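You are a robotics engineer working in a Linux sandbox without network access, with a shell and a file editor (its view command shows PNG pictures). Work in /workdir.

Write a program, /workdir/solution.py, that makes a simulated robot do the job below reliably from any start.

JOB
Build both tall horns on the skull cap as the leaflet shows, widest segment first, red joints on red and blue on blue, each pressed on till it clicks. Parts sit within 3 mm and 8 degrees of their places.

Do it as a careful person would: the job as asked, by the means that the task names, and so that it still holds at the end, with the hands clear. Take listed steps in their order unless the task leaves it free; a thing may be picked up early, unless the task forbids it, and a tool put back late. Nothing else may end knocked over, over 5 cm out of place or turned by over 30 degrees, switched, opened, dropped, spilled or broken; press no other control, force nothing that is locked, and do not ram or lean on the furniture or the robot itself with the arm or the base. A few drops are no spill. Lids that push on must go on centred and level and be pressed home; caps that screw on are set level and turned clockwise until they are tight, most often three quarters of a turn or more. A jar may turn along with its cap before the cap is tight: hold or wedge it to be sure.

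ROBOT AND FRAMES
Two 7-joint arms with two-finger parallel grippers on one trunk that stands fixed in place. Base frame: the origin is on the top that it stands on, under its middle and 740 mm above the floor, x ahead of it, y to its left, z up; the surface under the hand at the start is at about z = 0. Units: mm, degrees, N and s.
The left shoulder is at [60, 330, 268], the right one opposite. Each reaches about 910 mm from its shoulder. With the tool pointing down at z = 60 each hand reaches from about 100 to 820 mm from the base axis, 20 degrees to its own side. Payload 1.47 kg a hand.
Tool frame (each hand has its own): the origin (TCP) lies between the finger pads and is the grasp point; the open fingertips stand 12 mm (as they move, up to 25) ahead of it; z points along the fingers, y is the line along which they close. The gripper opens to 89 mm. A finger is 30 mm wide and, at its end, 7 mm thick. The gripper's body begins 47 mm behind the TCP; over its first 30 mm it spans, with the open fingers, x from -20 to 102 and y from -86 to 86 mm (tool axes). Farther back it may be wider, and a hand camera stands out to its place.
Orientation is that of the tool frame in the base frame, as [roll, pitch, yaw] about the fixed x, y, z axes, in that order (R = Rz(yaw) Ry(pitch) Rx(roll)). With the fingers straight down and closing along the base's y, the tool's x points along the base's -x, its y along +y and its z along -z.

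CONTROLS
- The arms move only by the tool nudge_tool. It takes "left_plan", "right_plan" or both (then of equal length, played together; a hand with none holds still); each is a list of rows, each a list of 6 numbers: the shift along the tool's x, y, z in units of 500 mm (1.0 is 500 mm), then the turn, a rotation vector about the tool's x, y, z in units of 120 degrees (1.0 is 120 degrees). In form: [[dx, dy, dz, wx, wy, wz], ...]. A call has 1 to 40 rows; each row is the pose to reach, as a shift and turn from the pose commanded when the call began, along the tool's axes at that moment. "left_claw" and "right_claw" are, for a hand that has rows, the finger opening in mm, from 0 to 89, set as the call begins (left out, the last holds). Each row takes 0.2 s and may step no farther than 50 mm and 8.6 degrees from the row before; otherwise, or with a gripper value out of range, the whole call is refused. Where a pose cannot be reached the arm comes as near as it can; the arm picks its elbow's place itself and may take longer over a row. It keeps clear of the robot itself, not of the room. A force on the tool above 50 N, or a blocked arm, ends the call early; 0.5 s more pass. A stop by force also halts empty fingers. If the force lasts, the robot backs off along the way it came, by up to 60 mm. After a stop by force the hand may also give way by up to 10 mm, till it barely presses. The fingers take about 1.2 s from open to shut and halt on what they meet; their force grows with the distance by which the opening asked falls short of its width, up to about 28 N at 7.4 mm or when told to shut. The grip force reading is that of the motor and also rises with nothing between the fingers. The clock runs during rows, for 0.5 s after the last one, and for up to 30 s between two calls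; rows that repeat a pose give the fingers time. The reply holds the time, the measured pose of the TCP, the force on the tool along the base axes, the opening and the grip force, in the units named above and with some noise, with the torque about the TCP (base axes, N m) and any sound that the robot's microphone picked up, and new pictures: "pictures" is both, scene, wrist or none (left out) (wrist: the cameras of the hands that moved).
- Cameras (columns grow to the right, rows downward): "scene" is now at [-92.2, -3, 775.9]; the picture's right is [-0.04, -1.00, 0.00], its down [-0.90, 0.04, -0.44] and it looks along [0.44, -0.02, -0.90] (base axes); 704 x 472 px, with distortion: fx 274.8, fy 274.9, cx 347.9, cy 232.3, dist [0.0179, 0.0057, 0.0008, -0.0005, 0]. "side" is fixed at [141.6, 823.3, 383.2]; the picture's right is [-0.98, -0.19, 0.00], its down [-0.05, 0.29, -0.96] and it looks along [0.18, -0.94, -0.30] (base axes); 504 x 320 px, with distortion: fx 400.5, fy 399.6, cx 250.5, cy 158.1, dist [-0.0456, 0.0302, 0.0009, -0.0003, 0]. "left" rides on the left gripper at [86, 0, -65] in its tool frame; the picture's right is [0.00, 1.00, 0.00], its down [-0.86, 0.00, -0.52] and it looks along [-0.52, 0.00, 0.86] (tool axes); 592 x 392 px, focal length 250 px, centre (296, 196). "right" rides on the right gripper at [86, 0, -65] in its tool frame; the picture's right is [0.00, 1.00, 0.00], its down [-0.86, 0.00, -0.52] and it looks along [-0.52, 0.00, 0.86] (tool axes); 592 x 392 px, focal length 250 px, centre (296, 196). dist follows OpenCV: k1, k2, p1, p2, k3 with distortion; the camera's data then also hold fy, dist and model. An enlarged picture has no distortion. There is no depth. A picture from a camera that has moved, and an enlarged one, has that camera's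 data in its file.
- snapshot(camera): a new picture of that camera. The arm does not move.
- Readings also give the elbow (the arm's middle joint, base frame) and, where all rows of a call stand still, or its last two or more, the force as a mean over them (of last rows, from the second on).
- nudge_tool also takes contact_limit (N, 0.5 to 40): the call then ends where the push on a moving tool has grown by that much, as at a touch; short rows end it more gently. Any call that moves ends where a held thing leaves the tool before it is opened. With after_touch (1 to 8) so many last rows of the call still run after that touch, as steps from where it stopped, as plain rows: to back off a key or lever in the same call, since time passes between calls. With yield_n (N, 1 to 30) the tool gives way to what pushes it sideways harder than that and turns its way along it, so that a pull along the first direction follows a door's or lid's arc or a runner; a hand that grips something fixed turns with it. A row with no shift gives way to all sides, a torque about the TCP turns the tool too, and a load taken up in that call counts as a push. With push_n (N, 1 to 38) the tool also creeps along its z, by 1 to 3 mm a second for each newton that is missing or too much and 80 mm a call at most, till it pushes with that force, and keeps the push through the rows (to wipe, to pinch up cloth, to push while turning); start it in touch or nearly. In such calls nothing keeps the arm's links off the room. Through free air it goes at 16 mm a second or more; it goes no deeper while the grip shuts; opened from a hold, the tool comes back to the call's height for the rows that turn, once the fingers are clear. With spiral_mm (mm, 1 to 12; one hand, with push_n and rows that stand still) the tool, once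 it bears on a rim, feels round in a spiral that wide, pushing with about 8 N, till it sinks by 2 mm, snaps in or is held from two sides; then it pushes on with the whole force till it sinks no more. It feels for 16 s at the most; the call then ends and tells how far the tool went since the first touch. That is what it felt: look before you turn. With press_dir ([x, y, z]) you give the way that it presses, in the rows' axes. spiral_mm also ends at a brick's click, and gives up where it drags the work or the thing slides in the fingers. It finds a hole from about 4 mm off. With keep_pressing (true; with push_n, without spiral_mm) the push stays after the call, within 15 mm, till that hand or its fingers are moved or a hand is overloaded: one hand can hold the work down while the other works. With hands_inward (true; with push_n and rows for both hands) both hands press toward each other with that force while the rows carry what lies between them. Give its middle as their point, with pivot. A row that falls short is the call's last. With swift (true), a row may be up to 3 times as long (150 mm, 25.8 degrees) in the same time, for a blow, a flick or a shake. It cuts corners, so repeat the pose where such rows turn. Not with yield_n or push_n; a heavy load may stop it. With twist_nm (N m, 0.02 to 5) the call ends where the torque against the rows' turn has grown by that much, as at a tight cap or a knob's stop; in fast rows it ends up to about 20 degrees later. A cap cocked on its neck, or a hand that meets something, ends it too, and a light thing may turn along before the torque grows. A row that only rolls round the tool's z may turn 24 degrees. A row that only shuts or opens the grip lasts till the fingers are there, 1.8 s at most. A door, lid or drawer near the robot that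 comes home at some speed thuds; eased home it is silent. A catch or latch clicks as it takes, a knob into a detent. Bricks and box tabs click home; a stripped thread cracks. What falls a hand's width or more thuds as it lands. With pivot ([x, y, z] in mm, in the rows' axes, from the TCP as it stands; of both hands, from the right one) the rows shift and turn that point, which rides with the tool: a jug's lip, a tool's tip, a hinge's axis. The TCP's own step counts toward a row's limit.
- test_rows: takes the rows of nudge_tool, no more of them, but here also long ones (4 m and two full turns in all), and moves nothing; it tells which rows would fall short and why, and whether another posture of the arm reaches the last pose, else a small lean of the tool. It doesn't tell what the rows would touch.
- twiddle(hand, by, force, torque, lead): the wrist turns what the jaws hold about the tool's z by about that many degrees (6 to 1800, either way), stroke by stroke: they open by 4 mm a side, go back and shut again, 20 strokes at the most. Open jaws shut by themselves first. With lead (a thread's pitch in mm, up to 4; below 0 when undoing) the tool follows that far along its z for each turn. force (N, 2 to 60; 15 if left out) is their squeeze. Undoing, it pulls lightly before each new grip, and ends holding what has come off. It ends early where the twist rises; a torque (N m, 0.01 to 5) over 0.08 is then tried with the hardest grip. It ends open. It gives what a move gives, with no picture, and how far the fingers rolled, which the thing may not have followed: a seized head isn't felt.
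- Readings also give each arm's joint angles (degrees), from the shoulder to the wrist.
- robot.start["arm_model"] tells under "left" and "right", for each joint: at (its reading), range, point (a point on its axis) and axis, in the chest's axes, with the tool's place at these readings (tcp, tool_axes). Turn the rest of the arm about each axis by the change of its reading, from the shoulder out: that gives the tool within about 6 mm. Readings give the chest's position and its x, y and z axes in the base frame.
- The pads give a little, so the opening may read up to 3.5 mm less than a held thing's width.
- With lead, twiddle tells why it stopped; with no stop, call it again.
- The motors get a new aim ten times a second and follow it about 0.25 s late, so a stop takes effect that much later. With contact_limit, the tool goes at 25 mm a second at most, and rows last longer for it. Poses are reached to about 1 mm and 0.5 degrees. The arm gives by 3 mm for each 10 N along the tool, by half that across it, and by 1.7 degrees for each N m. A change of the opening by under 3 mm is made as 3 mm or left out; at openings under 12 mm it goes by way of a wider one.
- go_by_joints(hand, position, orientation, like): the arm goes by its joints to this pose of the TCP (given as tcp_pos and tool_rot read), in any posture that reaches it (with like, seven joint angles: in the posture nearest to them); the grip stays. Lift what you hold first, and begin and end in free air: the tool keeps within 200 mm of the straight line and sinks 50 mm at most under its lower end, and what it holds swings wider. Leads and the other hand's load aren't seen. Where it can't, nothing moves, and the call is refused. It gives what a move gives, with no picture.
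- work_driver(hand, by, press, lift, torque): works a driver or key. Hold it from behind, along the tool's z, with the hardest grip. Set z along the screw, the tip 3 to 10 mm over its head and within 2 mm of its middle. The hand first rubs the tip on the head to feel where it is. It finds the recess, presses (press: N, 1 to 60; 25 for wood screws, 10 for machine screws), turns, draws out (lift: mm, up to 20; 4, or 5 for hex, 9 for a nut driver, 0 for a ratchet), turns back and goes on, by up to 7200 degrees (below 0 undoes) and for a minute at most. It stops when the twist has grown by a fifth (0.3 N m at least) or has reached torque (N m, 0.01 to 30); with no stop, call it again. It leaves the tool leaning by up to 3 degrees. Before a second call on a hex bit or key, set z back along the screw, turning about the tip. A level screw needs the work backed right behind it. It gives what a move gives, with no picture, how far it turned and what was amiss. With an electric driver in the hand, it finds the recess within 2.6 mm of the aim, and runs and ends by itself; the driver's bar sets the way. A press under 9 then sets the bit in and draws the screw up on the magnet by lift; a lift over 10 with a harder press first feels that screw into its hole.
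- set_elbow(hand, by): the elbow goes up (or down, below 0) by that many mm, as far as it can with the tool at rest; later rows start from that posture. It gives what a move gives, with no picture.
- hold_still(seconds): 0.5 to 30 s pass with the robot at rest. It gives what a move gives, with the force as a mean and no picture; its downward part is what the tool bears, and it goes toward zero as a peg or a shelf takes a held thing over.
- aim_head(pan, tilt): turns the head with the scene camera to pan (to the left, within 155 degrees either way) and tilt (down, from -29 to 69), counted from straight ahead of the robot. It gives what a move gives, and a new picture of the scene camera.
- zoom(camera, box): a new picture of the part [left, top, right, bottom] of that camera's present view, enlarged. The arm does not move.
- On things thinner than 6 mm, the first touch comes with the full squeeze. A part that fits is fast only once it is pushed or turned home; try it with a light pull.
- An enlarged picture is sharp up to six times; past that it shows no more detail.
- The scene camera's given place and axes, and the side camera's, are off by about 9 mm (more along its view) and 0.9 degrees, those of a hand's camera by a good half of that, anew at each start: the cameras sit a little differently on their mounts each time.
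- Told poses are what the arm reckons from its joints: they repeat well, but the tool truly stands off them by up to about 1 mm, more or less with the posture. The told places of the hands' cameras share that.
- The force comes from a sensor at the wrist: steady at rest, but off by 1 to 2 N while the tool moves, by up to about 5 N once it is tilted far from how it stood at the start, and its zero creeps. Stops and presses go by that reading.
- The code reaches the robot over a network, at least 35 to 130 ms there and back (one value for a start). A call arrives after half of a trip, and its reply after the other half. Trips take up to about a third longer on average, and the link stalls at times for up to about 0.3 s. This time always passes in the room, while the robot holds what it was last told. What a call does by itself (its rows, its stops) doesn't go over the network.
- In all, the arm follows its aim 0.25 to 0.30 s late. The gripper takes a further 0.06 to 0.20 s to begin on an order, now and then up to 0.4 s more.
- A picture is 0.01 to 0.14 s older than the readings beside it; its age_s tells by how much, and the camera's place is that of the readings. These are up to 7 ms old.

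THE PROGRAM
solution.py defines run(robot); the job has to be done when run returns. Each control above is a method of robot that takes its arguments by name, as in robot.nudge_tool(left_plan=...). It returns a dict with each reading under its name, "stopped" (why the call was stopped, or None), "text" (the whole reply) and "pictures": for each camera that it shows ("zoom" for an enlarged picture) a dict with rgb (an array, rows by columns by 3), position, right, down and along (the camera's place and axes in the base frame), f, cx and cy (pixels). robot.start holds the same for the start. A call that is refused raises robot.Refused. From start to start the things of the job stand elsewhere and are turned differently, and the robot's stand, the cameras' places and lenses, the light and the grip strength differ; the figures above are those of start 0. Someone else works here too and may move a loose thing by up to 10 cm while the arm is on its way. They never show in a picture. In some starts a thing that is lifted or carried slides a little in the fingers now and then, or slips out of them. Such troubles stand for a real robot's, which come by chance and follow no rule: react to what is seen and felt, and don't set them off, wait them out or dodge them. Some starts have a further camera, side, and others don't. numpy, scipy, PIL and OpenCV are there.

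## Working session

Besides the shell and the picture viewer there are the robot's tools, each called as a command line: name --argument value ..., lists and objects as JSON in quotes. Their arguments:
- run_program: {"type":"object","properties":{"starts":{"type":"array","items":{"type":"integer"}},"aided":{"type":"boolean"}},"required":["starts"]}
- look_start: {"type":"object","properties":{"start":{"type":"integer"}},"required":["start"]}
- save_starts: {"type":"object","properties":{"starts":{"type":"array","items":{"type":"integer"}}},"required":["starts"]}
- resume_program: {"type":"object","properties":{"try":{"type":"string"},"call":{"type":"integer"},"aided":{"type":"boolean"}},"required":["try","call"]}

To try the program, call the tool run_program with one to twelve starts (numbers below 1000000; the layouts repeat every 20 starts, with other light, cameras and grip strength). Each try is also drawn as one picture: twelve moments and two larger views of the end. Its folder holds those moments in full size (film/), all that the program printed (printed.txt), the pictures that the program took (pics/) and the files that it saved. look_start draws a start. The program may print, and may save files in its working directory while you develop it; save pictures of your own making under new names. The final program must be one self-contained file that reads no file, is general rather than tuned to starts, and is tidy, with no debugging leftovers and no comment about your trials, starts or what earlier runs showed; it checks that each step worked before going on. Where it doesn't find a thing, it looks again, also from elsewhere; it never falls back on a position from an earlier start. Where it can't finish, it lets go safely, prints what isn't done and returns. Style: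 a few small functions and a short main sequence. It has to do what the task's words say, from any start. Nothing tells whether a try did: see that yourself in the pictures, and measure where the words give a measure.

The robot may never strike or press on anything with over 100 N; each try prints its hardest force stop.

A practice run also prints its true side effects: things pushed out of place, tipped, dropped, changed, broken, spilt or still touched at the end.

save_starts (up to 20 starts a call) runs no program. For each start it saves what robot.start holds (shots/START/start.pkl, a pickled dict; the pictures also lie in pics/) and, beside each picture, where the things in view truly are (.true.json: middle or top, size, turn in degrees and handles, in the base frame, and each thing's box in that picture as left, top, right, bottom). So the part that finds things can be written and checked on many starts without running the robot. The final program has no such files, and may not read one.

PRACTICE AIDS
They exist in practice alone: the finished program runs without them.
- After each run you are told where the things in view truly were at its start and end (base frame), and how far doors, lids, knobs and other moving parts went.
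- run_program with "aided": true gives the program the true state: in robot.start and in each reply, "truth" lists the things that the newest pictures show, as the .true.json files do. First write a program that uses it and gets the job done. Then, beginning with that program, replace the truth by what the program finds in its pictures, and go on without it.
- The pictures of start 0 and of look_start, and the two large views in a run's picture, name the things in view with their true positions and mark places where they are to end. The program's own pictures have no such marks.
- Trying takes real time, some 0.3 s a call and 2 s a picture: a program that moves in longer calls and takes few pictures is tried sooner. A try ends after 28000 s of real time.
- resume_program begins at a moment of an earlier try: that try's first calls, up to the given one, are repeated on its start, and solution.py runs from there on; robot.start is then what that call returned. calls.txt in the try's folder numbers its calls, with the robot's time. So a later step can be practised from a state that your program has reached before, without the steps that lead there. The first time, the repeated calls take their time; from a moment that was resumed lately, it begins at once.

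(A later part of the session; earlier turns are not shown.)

```bash
cd /workdir; cat src/d_site.py
```

```text
# ---------------------------------------------------------------- finding things

# How far the pose of a part may be off: one that stands on a known level, and any other.
STANDING, LYING = (5, 5, 0.5, 0.3, 0.3, 15), (5, 5, 1.5, 8, 8, 15)
CLEAR_MATCH, GOOD_MATCH, POOR_MATCH = 0.47, 0.34, 0.2
HOVER = 80
# The tool's yaw, pitch and roll, and where the cap then lies in its camera's frame.
CAP_VIEWS = [(90, 0, 0, 0, 0, 260), (90, 20, 0, 0, 0, 180), (180, 0, 0, 60, -30, 180), (180, 0, 0, -60, -30, 180),
             (180, 15, 20, 0, 0, 200), (180, 15, -20, 0, 0, 200), (-90, 0, 0, 0, 0, 180)]


def part_shape(colour, level):
    return Shape(colour, level, level + 1 if level < TIP else 8)


def on_cap(colour, level):
    """Where the foot of a part belongs, in the cap's frame."""
    return upright((0, -colour * JOINT_SPACING / 2, 0), -90 * colour) @ frame(Shape(colour, 0, level).top)


def between(red, blue):
    """The pose midway between two joints, with y toward the red one."""
    dx, dy, _ = red - blue
    return upright((red + blue) / 2, np.degrees(np.arctan2(-dx, dy)))


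def turned(rests, point, floors, step=15):
    """Resting poses at a point on each floor, turned every way."""
    return [upright((*point[:2], z), yaw) @ rest for z in floors for rest in rests for yaw in range(0, 360, step)]


class Site:
    """What is known about the board: the cap, the horns built so far and the loose parts."""

    def __init__(self, robot):
        self.robot, self.room = robot, Room()
        right, left = self.hands = [Hand(robot, side, self.room) for side in ("right", "left")]
        right.other, left.other = left, right
        data = robot.aim_head(pan=0, tilt=64)["pictures"]["scene"]
        camera = np.r_[np.transpose([data[key] for key in ("right", "down", "along", "position")]), [[0, 0, 0, 1]]]
        self.head, self.correction = Picture(data, camera), camera
        self.board, self.cap, self.centre, self.vacated = 10.0, None, None, None
        self.built, self.tried = {RED: 0, BLUE: 0}, Counter()

    def park(self):
        for hand in sorted(self.hands, key=lambda hand: -distances(hand.read("joint angles")[None], PARKS).min()):
            hand.park()

    def seat(self, colour, level):
        return self.cap @ on_cap(colour, level)

    def survey(self):
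        """The head camera's pictures of the board, with the arms out of the way."""
        self.park()
        tiles = []
        for side in (1, -1):
            corners = self.head.project(np.array([(x, side * y, 30) for x in (80, 510) for y in (-50, 500)]))
            box = np.r_[corners.min(0), corners.max(0)].clip(0, np.tile(self.head.size, 2)).astype(int).tolist()
            tiles.append(Picture(self.robot.zoom(camera="scene", box=box)["pictures"]["zoom"], self.correction))
        return tiles

    def loose_parts(self):
        """Surveys the loose parts' patches of colour and notes them as obstacles."""
        tiles, seen, z = self.survey(), {}, self.board + RISE
        horns = [place(self.seat(colour, level)) for colour, built in self.built.items() for level in range(built + 1 + (built > TIP))]
        eye = place(self.correction)
        taken = [eye + (point - eye) * (eye[2] - z) / (eye[2] - point[2]) for point in horns]
        for tint in (RED, BLUE, OCHRE):
            seen[tint] = [patch for patch in clear_patches(tiles, tint, z) if patch.sharpness > 0.04
                          and all(norm(patch.middle - point) > (25 if tint else 35) for point in taken)]
            taken += [patch.middle for patch in seen[tint] if patch.round]
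        self.room.things = {("loose", *patch.middle): (*patch.middle[:2], patch.radius + 8, z + (9 if tint and patch.round else 27))
                            for tint in TINTS for patch in seen[tint]}
        self.note_horns()
        return seen

    def note_horns(self):
        for y in (-45, 0, 45):
            self.room.things["cap", y] = *carry(self.cap, np.array([0, y, 0]))[:2], 70, self.board + 23
        for colour, built in self.built.items():
            self.room.things[colour, -1] = *place(self.seat(colour, 0))[:2], 30, self.cap[2, 3] + 9
            for level in range(built):
                shape = part_shape(colour, level)
                x, y, z = carry(self.seat(colour, level), shape.top / 2)
                self.room.things[colour, level] = x, y, shape.radii[0] + 8, z + shape.top[2] / 2 + 9

    def note_part(self, shape, pose):
        """Notes the part that is being worked on, in place of its patches."""
        for name in {name for point in carry(pose, shape.spine[::20]) for name in self.room.near(point, 20)}:
            del self.room.things[name]
        middle, skin = carry(pose, shape.top / 2), carry(pose, shape.skin)
        self.room.things["part"] = *middle[:2], norm(skin[..., :2] - middle[:2], axis=-1).max(), skin[..., 2].max() + 9
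        self.note_horns()

    def free_spots(self, rest):
        """Poses for setting a part down on either side of the board, as far from the other things as may be."""
        spots = []
        for side in (1, -1):
            points = [carry(self.centre, np.array([x, side * y, 0])) for x in (50, 90, 10, -30) for y in (210, 260, 170, 310)]
            enough = np.clip(max(map(self.room.space_at, points)) - 10, 38, 55)
            for point in [point for point in points if self.room.space_at(point) > enough][:3]:
                spots += turned([rest], point, [self.board], 30)
        return spots

    def assign(self, options, opening, hands=None):
        """Chooses a hand and one of the options, each a list of straight paths, and parks the other arm out of the way.

        A choice that has been made before for the same part gives way to the others.
        """
        best, choice, known = np.inf, None, {}
        for (option, paths), hand, park in product(options.items(), hands or self.hands, range(len(PARKS))):
            first = paths[0][0]
            cost = norm(place(first) - hand.arm.shoulder) / 3 + 500 * norm(first[:2, 2]) + 15 * park + 90 * self.tried[hand, option]
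            for path in paths:
                key = hand, park, path[0].tobytes()
                if cost < best and key not in known:
                    q, clearance = hand.stations(path, opening, hand.other.balls(PARKS[park]))
                    known[key] = awkwardness(q, clearance).min(initial=np.inf, where=clearance > 6)
                cost += known.get(key, 0)
            if cost < best:
                best, choice = cost, (hand, option, park)
        if not choice:
            raise NoRoom("no hand has room there")
        hand, option, park = choice
        self.tried[hand, option] += 1
        hand.other.park(park)
        return hand, option

    def view(self, point, half=50, height=HOVER):
        """A picture of a point from above, by whichever hand gets there best."""
        options = {(yaw, pitch): [[backed(pointing_down(point, yaw, pitch), height)]]
                   for pitch, yaw in product((0, 15, -20), range(0, 360, 45))}
        hand, option = self.assign(options, 89)
        hand.open_to(89)
        hand.travel(options[option][0], 89)
        return hand.look(point, half)

    def bare_joints(self):
        """The places of the red and the blue joint that are to be built on next, in the cap's frame."""
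        return [place(on_cap(colour, level)) for colour, level in self.built.items()]

    def sight_joints(self, pictures):
        """Those joints as the pictures show them."""
        joints = self.bare_joints()
        seen = [clear_patches(pictures, colour, self.board + JOINT_HEIGHT + joint[2]) for colour, joint in zip(self.built, joints)]
        sizes = [norm(np.subtract(*joints))] + [Shape(colour, level, level).face for colour, level in self.built.items()]
        pairs = [(np.abs(np.subtract(sizes, (norm(red.middle - blue.middle), red.radius, blue.radius))).sum(), red, blue)
                 for red, blue in product(*seen) if red.round and blue.round]
        misfit, red, blue = min(pairs, key=lambda pair: pair[0], default=(np.inf, None, None))
        note("sighted", misfit)
        if misfit > 14:
            raise Trouble("the skull cap is not in sight")
        return red.middle, blue.middle

    def measure_joint(self, colour, picture):
        """The pose of a horn's bare joint."""
        level = self.built[colour]
        seat = self.seat(colour, level)
        found, match = fit(Shape(colour, level, level), seat, [picture], (5, 5, 0.2, 0.3, 0.3, 2), (5, 3, 2, 1.2, 0.7, 0.5))
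        note("joint", place(inv(seat) @ found), turn_of(inv(seat) @ found), match)
        if match < GOOD_MATCH or apart(found, seat) > 8:
            raise Trouble("the joint is not where it was")
        return upright(place(found), yaw_of(found))

    def follow_cap(self):
        """Finds the cap anew by its horns' bare joints, in case that it has been moved."""
        known, joints = self.cap, between(*self.bare_joints())
        try:
            self.cap = between(*self.sight_joints(self.survey())) @ inv(joints)
            self.note_horns()
            measured = [self.measure_joint(colour, self.view(place(self.seat(colour, level)))) for colour, level in self.built.items()]
            self.cap = between(*map(place, measured)) @ inv(joints)
            self.cap[2, 3] = known[2, 3]
        except Trouble:
            self.cap = known
        note("follow", place(inv(known) @ self.cap), yaw_of(inv(known) @ self.cap))
        self.note_horns()

    def calibrate(self, hand):
        """Looks at the cap's joints from several sides to find both the cap and the place of the hand's camera."""
        sights = []
        hand.other.park()
        hand.open_to(89)
        for yaw, pitch, roll, *middle in CAP_VIEWS:
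            pose = pointing_down((0, 0, 0), yaw * hand.arm.inboard, pitch, roll)
            pose[:3, 3] = place(self.cap) - carry(pose @ hand.mount, np.array(middle))
            if hand.stations([pose], 89, hand.other.balls())[1].max(initial=0) < 10:
                continue
            hand.travel([pose], 89)
            for colour in (RED, BLUE):
                joint, seat = Shape(colour, 0, 0), self.seat(colour, 0)
                picture = hand.look(place(seat), 48)
                eye = place(picture.camera)
                for patch in sorted(clear_patches([picture], colour, seat[2, 3]), key=lambda patch: -patch.radius)[:1]:
                    seat[:3, 3] = eye + (patch.middle - eye) * joint.face / patch.radius
                    found, match = fit(joint, seat, [picture], (5, 5, 10, 0.3, 0.3, 5))
                    if match > GOOD_MATCH:
                        sights.append((hand.pose, colour, carry(inv(picture.camera), place(found))))

        def solved(x):
            return hand.mount @ frame(x[:3], x[3:6]), self.cap @ upright(x[6:9], x[9])

        def misses(x):
            mount, cap = solved(x)
            offsets = [(carry(inv(tool @ mount) @ cap, place(on_cap(colour, 0))) - seen, unit(seen)) for tool, colour, seen in sights]
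            return np.r_[np.ravel([offset - 0.7 * ray * (offset @ ray) for offset, ray in offsets]), x[:3] / 100, x[3:6] / 10]

        x = least_squares(misses, np.zeros(10), loss="soft_l1", f_scale=0.3).x
        agreed = (np.abs(misses(x)[:-6]).reshape(-1, 3).max(1) < 1).sum()
        note("calibrated", x, len(sights), agreed, np.abs(misses(x)).max())
        if agreed < max(9, len(sights) - 3):
            raise Trouble(f"the {hand.side} hand's views of the cap disagree")
        hand.mount, self.cap = solved(x)

    def correct_head(self, tolerance):
        """Sets the head camera's place right by the cap."""
        red, blue = self.sight_joints(self.survey())
        note("head off", place(between(red, blue)) - place(self.cap))
        if apart(between(red, blue), self.cap) > tolerance:
            raise Trouble("the skull cap has been moved")
        self.correction = self.cap @ inv(between(red, blue)) @ self.correction
        self.correction[:3, 3] += (JOINT_SPACING / norm(red - blue) - 1) * (place(self.correction) - place(self.cap))

    def find_cap(self):
        """Finds the cap with the head camera, then with a hand's, and sets all three cameras' places right by it."""
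        self.cap = between(*self.sight_joints(self.survey()))
        self.loose_parts()
        self.cap = between(*self.sight_joints([self.view(place(self.cap), 115, 170)]))
        self.correct_head(90)
        seen = self.loose_parts()
        points = np.array([patch.middle for patch in seen[RED] + seen[BLUE] if patch.round] + [place(self.cap)])
        self.room.widen(points[:, 1], 128)
        self.room.far = points[:, 0].max() + 52
        for hand in self.hands:
            self.calibrate(hand)
        self.board, self.centre = self.cap[2, 3] - JOINT_HEIGHT, self.cap
        self.correct_head(25)

    def sightings(self, shape):
        """Places where a part may be, the likeliest first: by the head camera, then by the hands' cameras."""
        def doubt(patch):
            if shape.pointed:
                return abs(patch.radius - 14) + 20 * (carry(inv(self.centre), patch.middle)[1] * shape.colour > 0)
            return abs(patch.radius - shape.face) if patch.round else 1.6

        def likeliest(found):
            return sorted([patch for patch in found if patch.middle[0] < self.room.far + 15
                           and abs(carry(inv(self.centre), patch.middle)[1]) < 410], key=doubt)

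        tints = (OCHRE, shape.colour) if shape.pointed else (shape.colour,)
        for count in (1, 3, 8):
            seen = self.loose_parts()
            yield from likeliest([patch for tint in tints for patch in seen[tint]])[:count]
        for x, y in product((-70, 90), (-160, -290, 160, 290)):
            point = carry(self.centre, np.array([x, y * shape.colour, RISE - JOINT_HEIGHT]))
            with suppress(Trouble):
                yield from likeliest(clear_patches([self.view(point, 110, 170)], tints[0], point[2]))[:1]

    def identify(self, shape, picture, point):
        """The pose of a part near a point, standing or toppled; None unless it matches better than the parts most like it."""
        standing, lying = [shape.tipped(0, 0)], list(shape.toppled())
        pose, match = None, 0
        for rests, floors, spread, trust in ((standing, [self.board], STANDING, 1), (standing, [0], STANDING, 0.8),
                                             (lying, [self.board, 0], LYING, 0.9)):
            found, score = recognise(shape, turned(rests, point, floors), picture, spread)
            if trust * score >= match:
                pose, match = found, trust * score
        alike = [(-shape.colour, TIP)] if shape.pointed else [(shape.colour, level) for level in range(TIP) if abs(level - shape.level) == 1]
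        rivals = [recognise(rival, turned([rival.tipped(0, 0)], carry(pose, shape.middle), [self.board]), picture, STANDING, 10)[1]
                  for rival in starmap(part_shape, alike)]
        note("locate", point, place(pose), yaw_of(pose), tilt_of(pose), match, np.array(rivals) * 100, truth=(shape, pose))
        return pose if match > max(GOOD_MATCH, *rivals) else None

    def locate(self, shape):
        """The pose of a loose part; one that has been lifted before may have been left on its peg."""
        if self.vacated is not None:
            seat = self.seat(shape.colour, shape.level)
            picture = self.view(carry(seat, shape.top))
            pose, match = recognise(shape, [raised(seat, z) for z in (1, 4, 7)], picture, LYING, 8)
            note("on peg?", place(inv(seat) @ pose), match)
            if match > CLEAR_MATCH:
                return pose
        for sighting in self.sightings(shape):
            with suppress(Trouble):
                pose = self.identify(shape, self.view(sighting.middle), sighting.middle)
                if pose is not None:
                    return pose
        raise Trouble("it is not to be found")
```

```bash
cd /workdir; cat src/e_task.py; cat dev/log.py; cat dev/resume.py; cat dev/rest.py; cat dev/ed.py
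```

```text
# ---------------------------------------------------------------- the job

# What comes nearest to the floor when the tool is slanted: the fingertips, the camera and the gripper's back.
TOOL_CORNERS = np.array([(15, 0, FINGERTIPS), (-15, 0, FINGERTIPS), (106, 0, -51), (-66, 0, -110)])


def opening_for(shape):
    return 2 * shape.radii[0] + 16


def upright_grips(shape, highest):
    """Poses of a standing part in the tool frame, by the tool's slant: the pads lie along its lean, low on its flanks."""
    grips = {}
    for (slant, toward), side in product([(0, 0), *product((16, 28), range(0, 360, 45))], (1, -1)):
        z = (upright((0, 0, 0), toward) @ frame(turn=(0, 180 + slant, 0)))[:3, 2]
        y = side * unit(np.cross(shape.spine[60], z))
        tool = np.eye(4)
        tool[:3, :3] = np.c_[np.cross(y, z), y, z]
        height = 3.5 + np.abs(tool[2, :2]) @ [15, opening_for(shape) / 2 + 4]
        tool[:3, 3] = shape.at(height + 3) - 3 * UP
        if height < highest:
            grips[slant, toward, side] = inv(backed(tool, FINGERTIPS))
    return grips


def side_grips(shape, tilts, toward):
    """Grips on a toppled part's flanks that keep the hand off the floor both as it lies and as it is to be set down."""
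    grips, rests = {}, [shape.tipped(tilt, toward) for tilt in tilts]
    for tilt, turn in product(range(int(min(tilts)) - 30, int(max(tilts)) + 31, 3), (0, 180)):
        part = shape.tipped(tilt, toward)
        tool = pointing_down(carry(part, shape.at(min(shape.top[2] / 2, 20))), toward + turn)
        for depth, aside in product((9, 6, 4.5, 3), (0, 5, -5, 10, -10)):
            grip = inv(tool @ frame((aside, 0, depth - FINGERTIPS))) @ part
            if all(carry(rest @ inv(grip), TOOL_CORNERS)[:, 2].min() > 1.5 for rest in rests):
                grips.setdefault((tilt, turn), grip)
    return grips


def stands(site, part):
    return tilt_of(part)[0] < 2 and part[2, 3] < site.board + 5


def moves(site, shape, part):
    """Grips on a part and poses to take it to, the best first: its seat, else a free spot where it is easier to take."""
    tilt, toward = tilt_of(part)
    if stands(site, part):
        yield upright_grips(shape, 4 if shape.pointed else 17), [site.seat(shape.colour, shape.level)]
    if tilt < 30:
        yield upright_grips(shape, 17), site.free_spots(shape.tipped(0, 0))
        return
    overhang = shape.radii[0] - shape.middle @ upright((0, 0, 0), toward)[:3, 0]
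    rocking = np.degrees(np.arctan2(overhang, shape.middle[2]))     # let go at less than this tilt, it falls onto its foot
    for goal in (100, tilt) if tilt > 135 else (np.clip(tilt - 80, 0, 0.55 * rocking), 0.75 * rocking, tilt):
        yield side_grips(shape, (tilt, goal), toward), site.free_spots(shape.tipped(goal, toward))


def way_to_take(tool):
    return [backed(tool, HOVER), tool]


def way_to_put(tool):
    return [backed(raised(tool, 30), HOVER - 30), tool]


def strokes(site, shape, part, turn):
    """Ways to push a part with the side of the shut fingers, turned by so much from the direction of open ground."""
    middle = carry(part, shape.middle)
    x, y, _ = carry(site.centre, np.array([30, np.copysign(200, carry(inv(site.centre), middle)[1]), 0])) - middle
    way = upright((*middle[:2], site.board), np.degrees(np.arctan2(y, x)) + turn)
    behind = carry(inv(way) @ part, shape.skin)[..., 0].min() - 14
    return {(turn, yaw, pitch): [way_to_take(way @ backed(pointing_down((behind + gone, 0, 2 + abs(pitch) / 4), yaw, pitch), FINGERTIPS))
                                 for gone in (0, 60)]
            for yaw, pitch in product((90, -90), (0, 20, -20, 35, -35, 45, -45))}


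def rake(site, shape, part):
    """Pushes a part out of a tight place."""
    del site.room.things["part"]
    for turn in (0, 45, -45, 90, -90):
        options = strokes(site, shape, part, turn)
        with suppress(NoRoom):
            hand, option = site.assign(options, 0)
            note("rake", hand.side, option)
            (over, start), (_, end) = options[option]
            hand.open_to(0)
            hand.travel([over, start], 0)
            if hand.go(backed(start, 55), rest=2) and not hand.touch(start, 4):
                hand.touch(end, 5)
            hand.go(backed(hand.pose, HOVER), step=20)
            return


def choose_move(site, shape, part):
    """The hand, the grip and the goal of the best move that there is room for."""
    for _ in range(3):
        for grips, goals in moves(site, shape, part):
            options = {(way, n): [way_to_take(part @ inv(grip)), way_to_put(goal @ inv(grip))]
                       for (way, grip), (n, goal) in product(grips.items(), enumerate(goals))}
            with suppress(NoRoom):
                hand, (way, n) = site.assign(options, opening_for(shape))
                note("way", hand.side, way, place(goals[n]), tilt_of(goals[n]))
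                return hand, grips[way], goals[n]
        site.room.make_do()
    rake(site, shape, part)
    raise NoRoom("no hand had room to take it")


def approach(hand, shape, part, grip):
    """Brings the open fingers down round a part, measuring it on the way; returns its pose."""
    hand.open_to(opening_for(shape))
    hand.travel(way_to_take(part @ inv(grip)), opening_for(shape))
    pictures, above = [], FINGERTIPS - carry(grip, shape.skin)[..., 2].min() + 12
    for stage in ("high", "close", "between the fingers"):
        if stage != "high" and not hand.go(backed(part @ inv(grip), above), rest=2):
            raise Trouble("the fingers do not get to it")
        if stage == "between the fingers" and hand.touch(part @ inv(grip), 6) and apart(hand.pose, part @ inv(grip)) > 3:
            raise Trouble("the fingers meet something")
        pictures.append(hand.look(carry(part, shape.top / 2), 40))
        before, (part, match) = part, fit(shape, part, pictures, STANDING)
        last = fit(shape, part, pictures[-1:], STANDING, (0.5,))[1]
        note("pick", hand.side, stage, place(part), yaw_of(part), tilt_of(part), match, last, truth=(shape, part))
        if last < (GOOD_MATCH if stage == "high" else POOR_MATCH) or apart(part, before) > 5:
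            raise Trouble("it is not where it was seen")
    return part


def pick(site, shape):
    """Finds a part and lifts it; returns the hand that holds it and where it is to go."""
    part = site.locate(shape)
    site.note_part(shape, part)
    hand, planned, goal = choose_move(site, shape, part)
    part = approach(hand, shape, part, planned)
    grip = inv(hand.pose) @ part
    grip[1, 3] -= carry(grip @ inv(planned), FINGERTIPS * UP)[1]        # the jaws centre it
    hand.open_to(0)
    if not 2 * shape.radii[:70].min() - 4 < hand.read("width") < 2 * shape.radii.max() + 2:
        hand.open_to(opening_for(shape))
        raise Trouble("the fingers did not shut on it")
    hand.grip, site.vacated = grip, part
    del site.room.things["part"]
    hand.shift(HOVER * UP, step=20)
    check_grip(hand, shape)
    return hand, goal


def check_grip(hand, shape):
    """Measures the held part's pose in the fingers anew."""
    pictures = [hand.look(carry(hand.grip, shape.top / 2), 40, tool=np.eye(4))]
    firm = fit(shape, hand.grip, pictures, (1, 1, 0.2, 0.3, 0.3, 1))
    slid = fit(shape, hand.grip, pictures, (5,) * 6, (7, 5, 3, 2, 1.2, 0.7, 0.5))
    for found in (firm, slid):
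        note("  in hand", place(inv(hand.grip) @ found[0]), turn_of(inv(hand.grip) @ found[0]), found[1], truth=(shape, hand.pose @ found[0]))
    grip, match = slid if slid[1] > 1.2 * firm[1] else firm
    if match < POOR_MATCH:
        raise Trouble("it does not sit well in the fingers")
    hand.grip = grip


def tool_for(hand, spot, height=0):
    """The tool's pose that has the held part at a height over a spot."""
    return raised(spot @ inv(hand.grip), height)


def carry_over(hand, shape, spot):
    hand.travel(way_to_put(tool_for(hand, spot)), opening_for(shape))


def let_go(hand, shape):
    hand.grip = None
    hand.open_to(opening_for(shape))
    hand.go(backed(hand.pose, HOVER), step=20, rest=3)


def set_down(site, hand, shape, like):
    """Sets the held part down on a free spot, tilted like the given pose; where it finds no way to one, right below."""
    spots = site.free_spots(shape.tipped(*tilt_of(like)))
    options = {n: [way_to_put(tool_for(hand, spot))] for n, spot in enumerate(spots)}
    for _ in range(4):
        with suppress(NoRoom):
            spot = spots[site.assign(options, opening_for(shape), [hand])[1]]
            carry_over(hand, shape, spot)
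            if hand.go(tool_for(hand, spot, 12), step=20, rest=2):
                break
    for _ in range(16):
        if hand.touch(raised(hand.pose, -25), 3):
            break
    site.note_part(shape, hand.pose @ hand.grip)
    note("set down", place(hand.pose @ hand.grip), tilt_of(hand.pose @ hand.grip), hand.read("wrist_force"), truth=(shape, hand.pose @ hand.grip))
    let_go(hand, shape)


def set_on(site, hand, shape):
    """Slides the held part over its peg, presses it as hard as the grip allows and lets go; returns where it sits."""
    carry_over(hand, shape, site.seat(shape.colour, shape.level))
    check_grip(hand, shape)
    seat = site.measure_joint(shape.colour, hand.look(place(site.seat(shape.colour, shape.level)), 36))
    entered, stroke = (7.1, 26) if shape.pointed else (5.7, 9)      # a tip binds all the way, and creeps askew if pressed slowly
    for last in (False, False, True):
        hand.go(tool_for(hand, seat, 20), step=20, rest=2)
        check_grip(hand, shape)
        hand.go(tool_for(hand, seat, 13), rest=3)
        hand.snapped, rest_force, lowest = False, hand.read("wrist_force"), tool_for(hand, seat, -3)
        hand.touch(lowest, 4)
        note("touch", place(inv(seat) @ hand.pose @ hand.grip), hand.read("wrist_force") - rest_force)
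        hand.press(lowest, 10, rest_force)
        note("eased", place(inv(seat) @ hand.pose @ hand.grip), hand.snapped)
        if last or hand.pose[2, 3] < tool_for(hand, seat, entered)[2, 3]:
            hand.press(lowest, 43, rest_force, stroke)
            note("pressed", place(inv(seat) @ hand.pose @ hand.grip), hand.snapped)
            if hand.snapped or not shape.pointed and hand.pose[2, 3] < tool_for(hand, seat, 2)[2, 3]:
                let_go(hand, shape)
                return seat
    raise Trouble("it does not go over its peg")


def press_home(hand, shape, seat):
    """Presses a segment with the shut fingertips, as nearly over its socket as its own peg allows."""
    lean = shape.top * [1, 1, 0]
    on_peg = norm(lean) < shape.peg - 2
    spot = RISE * UP + (shape.peg_height * UP if on_peg else lean - unit(lean) * (shape.peg + 16.5))
    x, y, _ = seat[:3, :3] @ lean
    tool = max((pointing_down(carry(seat, spot + 23 * UP), np.degrees(np.arctan2(y, x)) + turn) for turn in (0, 180)),
               key=lambda tool: tool[:3, 0] @ hand.pose[:3, 0])
    hand.go(raised(tool, 22), claw=0, rest=5)
    rest_force = hand.read("wrist_force")
    hand.touch(raised(tool, -4), 3)
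    hand.press(raised(tool, -5), 45, rest_force)
    note("pressed home", place(inv(tool) @ hand.pose), hand.snapped)
    hand.shift(50 * UP, step=20)
    hand.open_to(89)


def sits(shape, seat, picture):
    found, match = fit(shape, seat, [picture], STANDING)
    note("sits", place(inv(seat) @ found), turn_of(inv(seat) @ found), match, truth=(shape, seat))
    return match > POOR_MATCH and apart(found, seat) < 3


def clear_hands(site, shape):
    """Lifts the hands off the work, and stands a part that is still held back on the board."""
    for hand in site.hands:
        if hand.grip is not None:
            hand.shift(40 * UP, step=20)
            set_down(site, hand, shape, site.vacated)
        else:
            hand.open_to(max(opening_for(shape), hand.read("width")))
            if hand.room.clearance(hand.balls(), hand.other.balls()) < 10:
                hand.go(backed(hand.pose, HOVER), step=20)


def bring(site, shape):
    """Gets a part onto its horn, beginning anew where a step goes wrong; returns the hand and the seat."""
    site.tried, site.vacated, failed = Counter(), None, False
    for _ in range(10):
        try:
            if failed:
                clear_hands(site, shape)
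                site.follow_cap()
            hand, goal = pick(site, shape)
            if apart(goal, site.seat(shape.colour, shape.level)) < 1:
                return hand, set_on(site, hand, shape)
            set_down(site, hand, shape, goal)
            site.vacated, failed = None, False
        except Trouble as trouble:
            print(f"{name_of(shape)}: {trouble}; beginning anew")
            note("TROUBLE", trouble)
            failed = True
    raise Trouble("it could not be brought to its place")


def add(site, shape):
    """Builds one part on."""
    note("PART", shape.level, shape.colour)
    hand, seat = bring(site, shape)
    for _ in range(3):
        if not hand.snapped:
            press_home(hand, shape, seat)
    if not hand.snapped:
        raise Trouble("it does not click")
    if not sits(shape, seat, hand.look(carry(seat, shape.top / 2), 42)):
        raise Trouble("it does not sit in its place")
    site.built[shape.colour] += 1
    site.note_horns()


def name_of(shape):
    return f"{NAMES[shape.colour]} " + ("tip" if shape.pointed else f"segment {shape.level + 1}")


def find_cap(site):
    for _ in range(3):
        with suppress(Trouble):
            return site.find_cap()
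    site.find_cap()


def run(robot):
    to_do = [part_shape(colour, level) for level in range(TIP + 1) for colour in (RED, BLUE)]
    site = Site(robot)
    try:
        find_cap(site)
        note("cap", place(site.cap), yaw_of(site.cap))
        while to_do:
            add(site, to_do[0])
            del to_do[0]
        print("Both horns are built; every part has clicked.")
    except (Trouble, robot.Refused) as trouble:
        print(f"Stopped at the {name_of(to_do[0])}: {trouble}. Not done: {', '.join(map(name_of, to_do))}.")
        with suppress(Trouble, robot.Refused):
            clear_hands(site, to_do[0])
    with suppress(Trouble, robot.Refused):
        site.park()


import pickle, time, json, traceback
np.set_printoptions(suppress=True,precision=1,linewidth=250,sign=' ')
ROBOT=None
def fmt(a):
    if isinstance(a,(float,np.floating)): return '%.2f'%a
    return str(a)
def note(*a,truth=None):
    t=''
    if truth and ROBOT.aided:
        shape,pose=truth
        T=[u for u in ROBOT.robot.snapshot(camera=ROBOT.side).get('truth',[]) if 'jointed' in u['name']] if 0 else [u for u in ROBOT.truth if 'jointed' in u['name']]
        c=carry(pose,shape.top/2+4*UP*(not shape.pointed))
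        if T:
            u=min(T,key=lambda u:norm(u['centre']-c))
            t=f"| true {u['centre']} yaw err {(yaw_of(pose)-u['yaw']-180*(shape.colour<0)+180)%360-180:.1f} tilt {u.get('tilt')} z {u['foot_top_z']}"
    line=' '.join(fmt(x) for x in a)+' '+t
    print(f'[{ROBOT.n}]',line,file=ROBOT.g,flush=True); print('   #',line,file=ROBOT.f,flush=True)
class Logged:
    def __init__(s, robot):
        s.robot=robot; s.start=robot.start; s.Refused=robot.Refused; s.n=0; s.f=open('log.txt','w'); s.g=open('notes.txt','w'); s.last=robot.start; s.truth=robot.start.get('truth'); s.aided=bool(s.truth); s.pics=[]
    def __getattr__(s,name):
        def call(**a):
            s.n+=1; side=s.side=a.get('hand') or ('left' if 'left_plan' in a or a.get('camera')=='left' else 'right')
            args={k:(np.round(np.array(v[-1])*[500,500,500,120,120,120],1).tolist()+[len(v)] if k.endswith('plan') else np.round(v,1).tolist() if isinstance(v,list) else v) for k,v in a.items()}
            try: r=getattr(s.robot,name)(**a)
            except s.Refused as e:
                s.n-=1; print('REFUSED',name,args,e,file=s.f,flush=True); raise
            if r.get('truth'): s.truth=r['truth']
            if name=='zoom':
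                s.lastpic=r['pictures']['zoom']; s.lastpic['n']=s.n; print(s.n,name,args,file=s.f,flush=True); return r
            if name=='snapshot': return r
            s.last=r
            extra=[l for l in r['text'].split('\n') if not l.startswith(('left_','right_','clock','chest','head','left joints','right joints'))]
            if any('thud' in l or 'left the' in l or 'blocked' in l for l in extra): print(f'[{s.n}] EVENT',extra,file=s.g,flush=True)
            if any('snap' in l for l in extra): print(f'[{s.n}] SNAP between',s.force,r[side+'_wrist_force'],file=s.g,flush=True)
            s.force=r[side+'_wrist_force']
            print(s.n,name,args,'->',r['clock'],r[side+'_tcp_pos'],r[side+'_tool_rot'],'F',r[side+'_wrist_force'],'M',r[side+'_moment'],'w',r[side+'_width'],'q',np.round(r[side+'_joint angles']).astype(int).tolist(),extra,file=s.f,flush=True)
            return r
        return call
_init=Picture.__init__
def _keep(self,data,camera):
    _init(self,data,camera)
    if ROBOT and 'n' in data: ROBOT.pics.append(dict(n=data['n'],f=data['f'],cx=data['cx'],cy=data['cy'],camera=camera.copy(),truth=ROBOT.truth,rgb=cv2.imencode('.jpg',data['rgb'][...,::-1],[1,96,cv2.IMWRITE_JPEG_SAMPLING_FACTOR,cv2.IMWRITE_JPEG_SAMPLING_FACTOR_444])[1]))
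Picture.__init__=_keep
_run=run
def run(robot):
    global ROBOT
    ROBOT=Logged(robot)
    try: _run(ROBOT)
    finally:
        pickle.dump(ROBOT.pics,open('data.pkl','wb')); print('calls',ROBOT.n,'clock',ROBOT.last['clock'])
"""usage: python dev/resume.py RUN CALL RED BLUE body.py -> solution.py that restores the site's state"""
import sys,os
exec(open('/workdir/dev/boot.py').read())
run_,call,red,blue,body=sys.argv[1:6]
run0=os.environ.get("CAL",run_); D=load(run0); folder=glob.glob(f"/workdir/runs/{run0}*")[0]
names={}
for l in open(folder+'/log.txt'):
    p=l.split()
    if len(p)>3 and p[1]=='zoom': names[int(p[0])]=p[3].strip("',")
mounts={}
for n,z in D.items():
    if names[n]!='scene' and norm(place(z['camera'])-[86,0,-65])<15: mounts[names[n]]=z['camera'].tolist()
corr=[z['camera'].tolist() for n,z in D.items() if names[n]=='scene' and n<=int(call)][-1]
import re
l=[l for l in open(folder+'/notes.txt') if '] cap [' in l][-1]
v=[float(x) for x in re.findall(r'-?\d+\.?\d*',l.split('cap')[1])]
state=f'''
def restored(robot):
    s=Site.__new__(Site); s.robot,s.room=robot,Room()
    r,l=s.hands=[Hand(robot,k,s.room) for k in ('right','left')]; r.other,l.other=l,r
    M={mounts}
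    for h in s.hands: h.mount=np.array(M[h.side])
    data=robot.aim_head(pan=0,tilt=64)["pictures"]["scene"]
    camera=np.r_[np.transpose([data[key] for key in ("right", "down", "along", "position")]), [[0, 0, 0, 1]]]
    s.head,s.correction=Picture(data,camera),np.array({corr})
    s.cap=upright({v[:3]},{v[3]}); s.board={v[2]}-46; s.built={{RED:{red},BLUE:{blue}}}; s.tried=Counter(); s.vacated=None; s.centre=s.cap
    s.room.far=s.cap[0,3]+157; s.room.widen(s.cap[1,3]+np.array([-325,330]),128); s.room.things={{}}; s.note_horns()
    return s
'''
src=''.join(open(f'/workdir/src/{f}.py').read() for f in ('a_head','b_arm','c_vision','d_site','e_task'))
open('/workdir/solution.py','w').write(src+state+open(body).read()+open('/workdir/dev/log.py').read())
def run(robot):
    site=restored(robot)
    todo=[(c,l) for l in range(7) for c in (RED,BLUE) if l>=site.built[c]][:COUNT]
    for c,l in todo:
        try: add(site,part_shape(c,l))
        except Trouble as t: print("TROUBLE",t); break
    site.park()
COUNT=14
def sub(path,old,new):
    s=open(path).read(); assert s.count(old)==1,(path,old,s.count(old)); open(path,'w').write(s.replace(old,new))
def between(path,a,b,new):
    s=open(path).read(); i=s.index(a); j=s.index(b,i); open(path,'w').write(s[:i]+new+s[j:])
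A,B,C,D,E=['/workdir/src/'+f+'.py' for f in ('a_head','b_arm','c_vision','d_site','e_task')]
```

```bash
cd /workdir; cat dev/boot.py; ls runs | tail -20; tail -60 runs/060_start204/notes.txt
```

```text
import pickle,glob,json,time,sys
for f in ('src/a_head','src/b_arm','src/c_vision','src/d_site','src/e_task','dev/mont','dev/mock2'): exec(open('/workdir/'+f+'.py').read())
np.set_printoptions(suppress=True,precision=2,linewidth=190)
NOMINAL=frame((86, 0, -65), (0, -31.2, 0)) @ frame(turn=(0, 0, 90))
def note(*a,truth=None): print(*a)
def overlay(pic,shape,pose,im=None):
    im=pic.rgb.clip(0,255).astype(np.uint8) if im is None else im
    P,_=shape.edges(carry(inv(pose),place(pic.camera)))
    for p in pic.project(carry(pose,P)): cv2.circle(im,(int(p[0]*8),int(p[1]*8)),9,(0,255,0),-1,cv2.LINE_AA,3)
    return im
def load(run):
    D={}
    for z in pickle.load(open(glob.glob(f'/workdir/runs/{run}*/data.pkl')[0],'rb')):
        z['rgb']=cv2.imdecode(z['rgb'],1)[...,::-1].copy(); D[z['n']]=z
    return D
def pic(z): return Picture(z,z['camera'])
def fake_site(start,cap,built,tiles=None):
    s=Site.__new__(Site); s.robot=Mock(start); s.room=Room()
    r,l=s.hands=[Hand(s.robot,k,s.room) for k in ('right','left')]; r.other,l.other=l,r
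    s.cap=cap; s.board=cap[2,3]-46; s.built=built; s.centre=cap; s.tried=Counter(); s.vacated=None
    if tiles:
        s.correction=tiles[0]['camera']
        s.survey=lambda:[pic(t) for t in tiles]
    return s
054_start110
054_start111
054_start112
054_start113
054_start2
055_start112
056_start4
057_start4
058_start4
059_start4
060_start200
060_start201
060_start203
060_start204
060_start214
060_start215
060_start216
060_start217
060_start218
060_start219
[999] way right (0, 0, -1) [ 286.9 -107.8  217.4] [   0. -180.] 
[1003] pick right high [ 304.  -273.8    9.4] -28.89 [  0.1  83.2] 0.76 0.76 
[1005] pick right close [ 303.9 -273.9    9.4] -28.35 [  0.2  76.1] 0.63 0.59 
[1008] pick right between the fingers [ 303.9 -273.9    9.4] -29.24 [  0.2  75.8] 0.53 0.53 
[1009] EVENT ['heard: thud']
[1011]   in hand [ 0.4 -0.4  0. ] [ 0.   0.  -0.2] 0.55 
[1011]   in hand [ 0.2 -0.6 -0.2] [-0.1 -0.3 -1.5] 0.57 
[1014]   in hand [-0.1 -0.1  0. ] [ 0.   0.  -0.2] 0.58 
[1014]   in hand [-0.2 -0.3 -0.4] [ 0.4 -0.5 -1.1] 0.61 
[1015] joint [ 1.7  2.  -0. ] [-0.  0. -0.] 0.20 
[1015] TROUBLE the joint is not where it was 
[1020] set down [ 307.6 -274.4    9.2] [   0.2  125.4] [-0.5  0.   0.6] 
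[1025] sighted 10.89 
[1028] joint [ 0.1 -6.2 -0. ] [ 0. -0.  0.] 0.06 
[1028] follow [ 0.  0.  0.] 0.00 
[1033] on peg? [ 0.5 -8.4  0.9] 0.15 
[1039] locate [ 304.6 -264.4   36.4] [ 307.5 -274.3    9.3] 1.39 [   0.  -155.8] 0.59 [ 44.7] 
[1039] way right (0, 0, -1) [ 286.9 -107.8  217.4] [   0. -180.] 
[1043] pick right high [ 307.3 -274.3    9.3] 0.48 [   0.  -159.9] 0.75 0.75 
[1045] pick right close [ 307.3 -274.4    9.3] 0.12 [  0.1  80.9] 0.67 0.65 
[1048] pick right between the fingers [ 307.3 -274.4    9.3] 0.06 [  0.1  74.4] 0.62 0.56 
[1051]   in hand [ 0.5 -0.7  0. ] [ 0.   0.1 -0.4] 0.59 
[1051]   in hand [ 0.2 -1.  -0.5] [ 0.3  0.3 -0.6] 0.59 
[1054]   in hand [ 0.   0.3 -0. ] [ 0.   0.1 -0.3] 0.53 
[1054]   in hand [-0.2  0.5 -0.4] [ 0.5 -0.1 -1.4] 0.60 
[1055] joint [ 1.4  1.7 -0. ] [-0. -0. -0.] 0.19 
[1055] TROUBLE the joint is not where it was 
[1060] set down [ 310.9 -276.1    9.3] [   0.4  124.4] [-0.7 -0.1  0.5] 
[1065] sighted 10.59 
[1068] joint [ 0.4 -0.7  0. ] [-0. -0.  0.] 0.28 
[1068] follow [ 0.  0.  0.] 0.00 
[1071] on peg? [ 10.3   1.3   3.7] 0.27 
[1078] locate [ 303.3 -265.2   36.4] [ 310.1 -275.6    9.4] 27.65 [  0.2  69.4] 0.67 [ 54.1] 
[1078] way right (0, 0, 1) [ 286.9 -107.8  217.4] [   0. -180.] 
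[1082] pick right high [ 310.3 -275.3    9.3] 29.68 [  0.2  70.5] 0.68 0.68 
[1084] pick right close [ 310.4 -275.4    9.2] 29.72 [  0.2  71.2] 0.61 0.65 
[1087] pick right between the fingers [ 310.4 -275.4    9. ] 29.55 [  0.2  72.2] 0.61 0.64 
[1090]   in hand [ 0.4  0.2 -0. ] [ 0.   0.  -0.1] 0.54 
[1090]   in hand [ 0.5  0.8 -0.7] [ 0.6  0.1 -0.2] 0.60 
[1093]   in hand [-0.1 -0.  -0. ] [ 0.   0.1 -0.4] 0.61 
[1093]   in hand [-0.1  0.2 -0.3] [ 0.6  0.2 -0.1] 0.64 
[1094] joint [ 0.5  0.  -0. ] [ 0. -0. -0.] 0.15 
[1094] TROUBLE the joint is not where it was 
[1099] set down [ 313.9 -275.3    8.7] [   0.1  128.8] [-0.7 -0.2  0.3] 
[1104] sighted 10.61 
[1107] joint [ 0.4  0.3 -0. ] [ 0.  0. -0.] 0.19 
[1107] follow [ 0.  0.  0.] 0.00 
[1112] on peg? [ 8.6 -0.8  3.9] 0.16 
[1118] locate [ 303.3 -265.5   36.4] [ 314.1 -275.3    9.1] 60.86 [   0.1 -153.4] 0.61 [ 44.6] 
[1118] way right (0, 0, 1) [ 286.9 -107.8  217.4] [   0. -180.] 
[1122] pick right high [ 314.  -275.2    9.1] 60.87 [   0.1 -154.5] 0.65 0.65 
[1124] pick right close [ 314.1 -275.4    9.1] 60.84 [   0.1 -159.7] 0.58 0.64 
[1127] pick right between the fingers [ 314.  -275.3    8.9] 60.69 [   0.1 -167.6] 0.61 0.67 
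[1130]   in hand [ 0.2  0.2 -0. ] [-0. -0.  0.] 0.59 
[1130]   in hand [ 0.4  0.7 -0.5] [ 0.5 -0.1  0.2] 0.62 
[1133]   in hand [-0. -0. -0.] [-0. -0.  0.] 0.64 
[1133]   in hand [ 0.9  1.8 -0.3] [-0.8  0.2  0.4] 0.55 
[1134] joint [ 0.7 -0.2  0. ] [ 0. -0. -0.] 0.16 
[1134] TROUBLE the joint is not where it was 
[1139] set down [ 305.2 -266.7    8.7] [   0.2 -106.9] [-1.  -0.3  1.3] 
```

```bash
cd /workdir; for s in 200 201 203 214 215 216 217 218 219; do echo "== $s"; awk '/PART 6/{p=1} p' runs/060_start$s/notes.txt | grep -v "pick \|locate" | cut -c1-130 | grep -v "in hand" ; done
```

```text
== 200
[549] PART 6 -1 
[556] way left (0, 0, 1) [ 285.6   87.   217. ] [   0. -180.] 
[573] joint [ 0.1 -1.8 -0. ] [ 0.  0.  0.] 0.65 
[577] touch [-0.5 -0.2  6.1] [-0.3 -0.1  1. ] 
[582] eased [ 0.6 -1.3  4.4] False 
[583] SNAP between [-0.4, 0.4, 0.8] [-5.9, 10.5, 32.5]
[584] pressed [ 0.3 -3.1 -4.1] True 
[587] sits [ 0.1 -0.2  0. ] [ 0.   0.   0.6] 0.65 
[587] PART 6 1 
[597] way left (0, 0, 1) [ 285.6 -106.7  217. ] [   0. -180.] 
[614] joint [ 0.2  1.4 -0. ] [-0.  0. -0.] 0.58 
[618] touch [ 0.7  0.5  6.7] [ 0.   0.2  0.7] 
[624] eased [ 0.6  1.6  5.8] False 
[625] SNAP between [-0.3, 0.1, 1.1] [-2.2, 5.0, 28.2]
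[626] pressed [ 3.2  3.2 -2.7] True 
[629] sits [ 0.4  0.3  0. ] [-0.   0.  -0.7] 0.50 
== 201
[534] PART 6 -1 
[541] way left (0, 0, -1) [ 285.6   86.9  217.1] [   0. -180.] 
[558] joint [ 0.  -1.1 -0. ] [-0. -0.  0.] 0.57 
[562] touch [-0.5 -0.1  7.1] [-0.1 -0.6  0.6] 
[567] eased [-0.7 -1.   6.5] False 
[568] SNAP between [-0.5, 0.2, 0.9] [-6.7, 12.0, 31.4]
[569] pressed [-0.7 -2.2 -2.4] True 
[572] sits [-0.1 -0.2  0. ] [ 0.  -0.   0.3] 0.53 
[572] PART 6 1 
[582] way left (0, 0, -1) [ 285.5 -106.9  217.1] [   0. -180.] 
[599] joint [ 0.5  1.7 -0. ] [ 0. -0.  0.] 0.54 
[603] touch [ 0.4  0.3  6.8] [ 0.7 -0.1  0.8] 
[609] eased [ 0.8  0.8  6.2] False 
[614] pressed [ 1.7  2.2 -3.5] False 
[618] touch [ 0.2  0.5  8.3] [ 0.1  0.   0.8] 
[623] eased [ 0.8  0.4  8.5] False 
[627] touch [ 0.9 -0.   8.4] [-0.3  0.6  0.6] 
[631] eased [ 0.7  0.1  8.5] False 
[641] pressed [ 5.4  2.   4.4] False 
[641] TROUBLE it does not go over its peg 
[647] set down [ 304.5  295.3   18.3] [  0.3  91.4] [-1.8  0.4  0.2] 
[652] sighted inf 
[652] follow [ 0.  0.  0.] 0.00 
[655] on peg? [ 3.5  2.9  0.8] 0.19 
[662] way left (60, 180) [ 315.2 -266.6    9.1] [   0. -180.] 
[678] set down [ 309.8  292.6   12.5] [ 0.   3.5] [-0.3 -0.2 -1.4] 
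[687] way left (0, 0, 1) [ 285.5 -106.9  217.1] [   0. -180.] 
[704] joint [ 3.9  2.7 -0. ] [-0.  0.  0.] 0.66 
[708] touch [ 0.6  0.4  7.4] [-0.3 -0.4  1.1] 
[714] eased [ 1.7  0.6  6. ] False 
[715] SNAP between [0.8, 0.6, 0.8] [-1.8, 5.9, 31.9]
[716] pressed [ 2.9  3.5 -2.1] True 
[719] sits [ 0.3  0.2  0. ] [-0.  -0.   0.8] 0.52 
== 203
[551] PART 6 -1 
[558] way left (0, 0, -1) [ 285.8   87.5  216. ] [   0. -180.] 
[575] joint [ 0.4 -1.6 -0. ] [-0. -0. -0.] 0.54 
[579] touch [-0.7 -0.4  5.6] [-1.1 -0.1 -0.7] 
[584] eased [ 0.6  1.2  4.3] False 
[585] SNAP between [1.6, -3.3, -0.4] [-4.4, 7.8, 34.7]
[586] pressed [ 0.  -1.5 -2.8] True 
[589] sits [-0.1 -0.1  0. ] [ 0.1  0.  -0.5] 0.47 
[589] PART 6 1 
[599] way left (0, 0, 1) [ 285.8 -106.3  216. ] [   0. -180.] 
[616] joint [ 0.1  1.7 -0. ] [-0.  0.  0.] 0.64 
[620] touch [ 1.   0.2  6.3] [ 0.   0.1  0.6] 
[626] eased [ 1.   0.2  5.6] False 
[627] SNAP between [1.0, -1.0, 0.7] [0.0, 2.8, 26.3]
[628] pressed [ 2.3  2.2 -1.6] True 
[631] sits [-0.   0.2  0. ] [-0.   0.  -1.6] 0.46 
== 214
[596] PART 6 -1 
[603] way left (0, 0, 1) [ 286.1   86.7  216.9] [   0. -180.] 
[620] joint [ 0.1  0.  -0. ] [ 0.  0.  0.] 0.55 
[624] touch [-0.2 -0.6  6.8] [-0.3 -0.4  0.1] 
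[629] eased [ 0.3 -0.5  6.2] False 
[630] SNAP between [-0.3, -0.7, 1.0] [-5.7, 9.8, 31.9]
[631] pressed [-0.1 -1.7 -2.2] True 
[634] sits [ 0.3 -0.2  0.1] [ 0.  0.  0.] 0.58 
[634] PART 6 1 
[644] way left (0, 0, 1) [ 285.3 -107.   216.9] [   0. -180.] 
[661] joint [-0.6  1.4 -0. ] [-0.  0.  0.] 0.52 
[665] touch [ 0.6  0.8  6.3] [ 0.3 -0.1  1. ] 
[671] eased [ 1.1  0.9  5.4] False 
[672] SNAP between [1.3, 0.1, 2.0] [1.4, 6.6, 34.1]
[673] pressed [ 3.4  3.3 -2.4] True 
[676] sits [ 0.1  0.3  0.1] [-0.  0. -1.] 0.46 
== 215
[569] PART 6 -1 
[576] way left (0, 0, 1) [ 285.9   86.7  217. ] [   0. -180.] 
[593] joint [-0.2 -0.7 -0. ] [ 0.  0.  0.] 0.52 
[597] touch [-0.8 -0.9  6.4] [-0.4  0.   0.5] 
[602] eased [ 0.  -0.8  5.8] False 
[603] SNAP between [0.1, -0.4, 0.2] [-5.4, 11.2, 31.5]
[604] pressed [-0.4 -2.1 -2.3] True 
[607] sits [ 0.2 -0.3 -0. ] [ 0.   0.  -0.3] 0.62 
[607] PART 6 1 
[617] way left (0, 0, 1) [ 285.9 -107.1  217. ] [   0. -180.] 
[634] joint [ 0.4  1.2 -0. ] [-0.  0.  0.] 0.47 
[638] touch [ 0.8  0.3  6.2] [-0.2  0.1  1.3] 
[643] eased [ 0.9 -0.   6.4] False 
[644] SNAP between [-0.1, 1.0, 0.6] [1.4, 4.0, 24.1]
[645] pressed [ 2.9  3.4 -2.7] True 
[648] sits [ 0.6  0.4  0. ] [-0.   0.  -1.8] 0.57 
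== 216
[561] PART 6 -1 
[568] way left (0, 0, 1) [ 286.1   87.1  217. ] [   0. -180.] 
[585] joint [ 0.4 -1.5 -0. ] [ 0.  0.  0.] 0.58 
[589] touch [-0.4 -0.9  6. ] [ 0.1  0.4  0.7] 
[593] eased [ 0.6 -1.2  6. ] False 
[594] SNAP between [0.1, 0.1, 0.5] [-7.1, 11.5, 31.5]
[595] pressed [-0.4 -2.2 -2.7] True 
[598] sits [ 0.2 -0.5 -0. ] [ 0.   0.   0.3] 0.65 
[598] PART 6 1 
[608] way left (0, 0, 1) [ 285.9 -106.7  217. ] [   0. -180.] 
[625] joint [-0.5  2.2 -0. ] [-0.  0.  0.] 0.54 
[629] touch [ 0.5  0.8  6.8] [ 0.   0.2  0.5] 
[635] eased [ 1.6  2.1  4.9] False 
[636] SNAP between [0.4, 0.6, 0.9] [-1.9, 6.1, 29.5]
[637] pressed [ 3.3  3.2 -2.1] True 
[640] sits [ 0.4 -0.  -0. ] [-0.   0.  -1.6] 0.53 
== 217
[582] PART 6 -1 
[590] way left (0, 0, 1) [ 286.5   87.3  217. ] [   0. -180.] 
[607] joint [ 0.7 -0.3 -0. ] [ 0.  0.  0.] 0.60 
[611] touch [-0.5 -0.9  5.7] [-0.7 -0.3  0.4] 
[616] eased [ 0.8 -0.3  4.3] False 
[617] SNAP between [-0.6, -2.8, 0.1] [-5.4, 9.4, 31.7]
[618] pressed [-0.5 -2.6 -3.4] True 
[621] sits [ 0.2 -0.3  0. ] [ 0.  -0.  -0.5] 0.67 
[621] PART 6 1 
[631] way left (0, 0, 1) [ 287.1 -106.4  217. ] [   0. -180.] 
[640] TROUBLE it is not where it was seen 
[645] sighted inf 
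[645] follow [ 0. -0.  0.] 0.00 
[653] way left (0, 0, -1) [ 287.1 -106.4  217. ] [   0. -180.] 
[670] joint [-0.  1. -0.] [ 0. -0.  0.] 0.51 
[674] touch [ 0.7  0.4  6.1] [-0.2  0.3 -0.1] 
[679] eased [ 0.6  0.3  5.2] False 
[680] SNAP between [-0.6, 0.4, 0.3] [-3.1, 6.9, 32.5]
[681] pressed [ 2.2  1.3 -2.1] True 
[684] sits [ 0.   0.7 -0. ] [-0.1  0.  -2.5] 0.46 
== 218
[592] PART 6 -1 
[599] way left (0, 0, 1) [ 285.4   87.1  216.9] [   0. -180.] 
[616] joint [-0.3 -1.5 -0. ] [ 0.  0. -0.] 0.61 
[620] touch [-0.  -0.3  6.4] [ 0.  -0.1  0.4] 
[626] eased [ 1.5 -1.4  3.7] False 
[627] SNAP between [-0.5, -0.1, 0.8] [-6.5, 10.8, 34.5]
[628] pressed [ 0.6 -3.1 -4.7] True 
[631] sits [ 0.1 -0.4  0. ] [ 0.  0.  0.] 0.65 
[631] PART 6 1 
[641] way left (0, 0, 1) [ 285.5 -106.7  216.9] [   0. -180.] 
[658] joint [ 1.1  0.9 -0. ] [-0.  0. -0.] 0.62 
[662] touch [ 0.3 -0.   7.1] [-0.1 -0.1  0.8] 
[669] eased [ 1.4  1.9  4.8] False 
[670] SNAP between [-0.4, 0.7, 1.4] [-2.9, 5.4, 29.4]
[671] pressed [ 2.7  3.1 -2.1] True 
[674] sits [ 0.1  0.3  0. ] [-0.   0.  -0.6] 0.60 
== 219
[520] PART 6 -1 
[527] way left (0, 0, -1) [ 285.4   87.2  216.6] [   0. -180.] 
[544] joint [ 0.1 -0.7 -0. ] [-0. -0.  0.] 0.51 
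[548] touch [-0.7 -0.6  5.9] [ 0.2 -0.1  0.6] 
[553] eased [-0.9 -0.9  5.4] False 
[554] SNAP between [-0.7, -0.7, 0.1] [-7.6, 10.8, 31.3]
[555] pressed [-0.7 -1.9 -3.9] True 
[558] sits [-0.1 -0.4 -0. ] [ 0.1  0.   0.4] 0.53 
[558] PART 6 1 
[568] way left (0, 0, 1) [ 285.  -106.5  216.6] [   0. -180.] 
[585] joint [ 0.9  1.1 -0. ] [-0.  0. -0.] 0.55 
[589] touch [ 0.6  0.3  5.9] [ 0.  -0.3  0.7] 
[595] eased [ 1.2  1.3  4. ] False 
[596] SNAP between [0.2, -1.0, 1.0] [-1.5, 5.0, 31.7]
[597] pressed [ 3.2  3.2 -4.1] True 
[600] sits [ 0.  -0.1  0. ] [-0.   0.  -0.4] 0.59 
```

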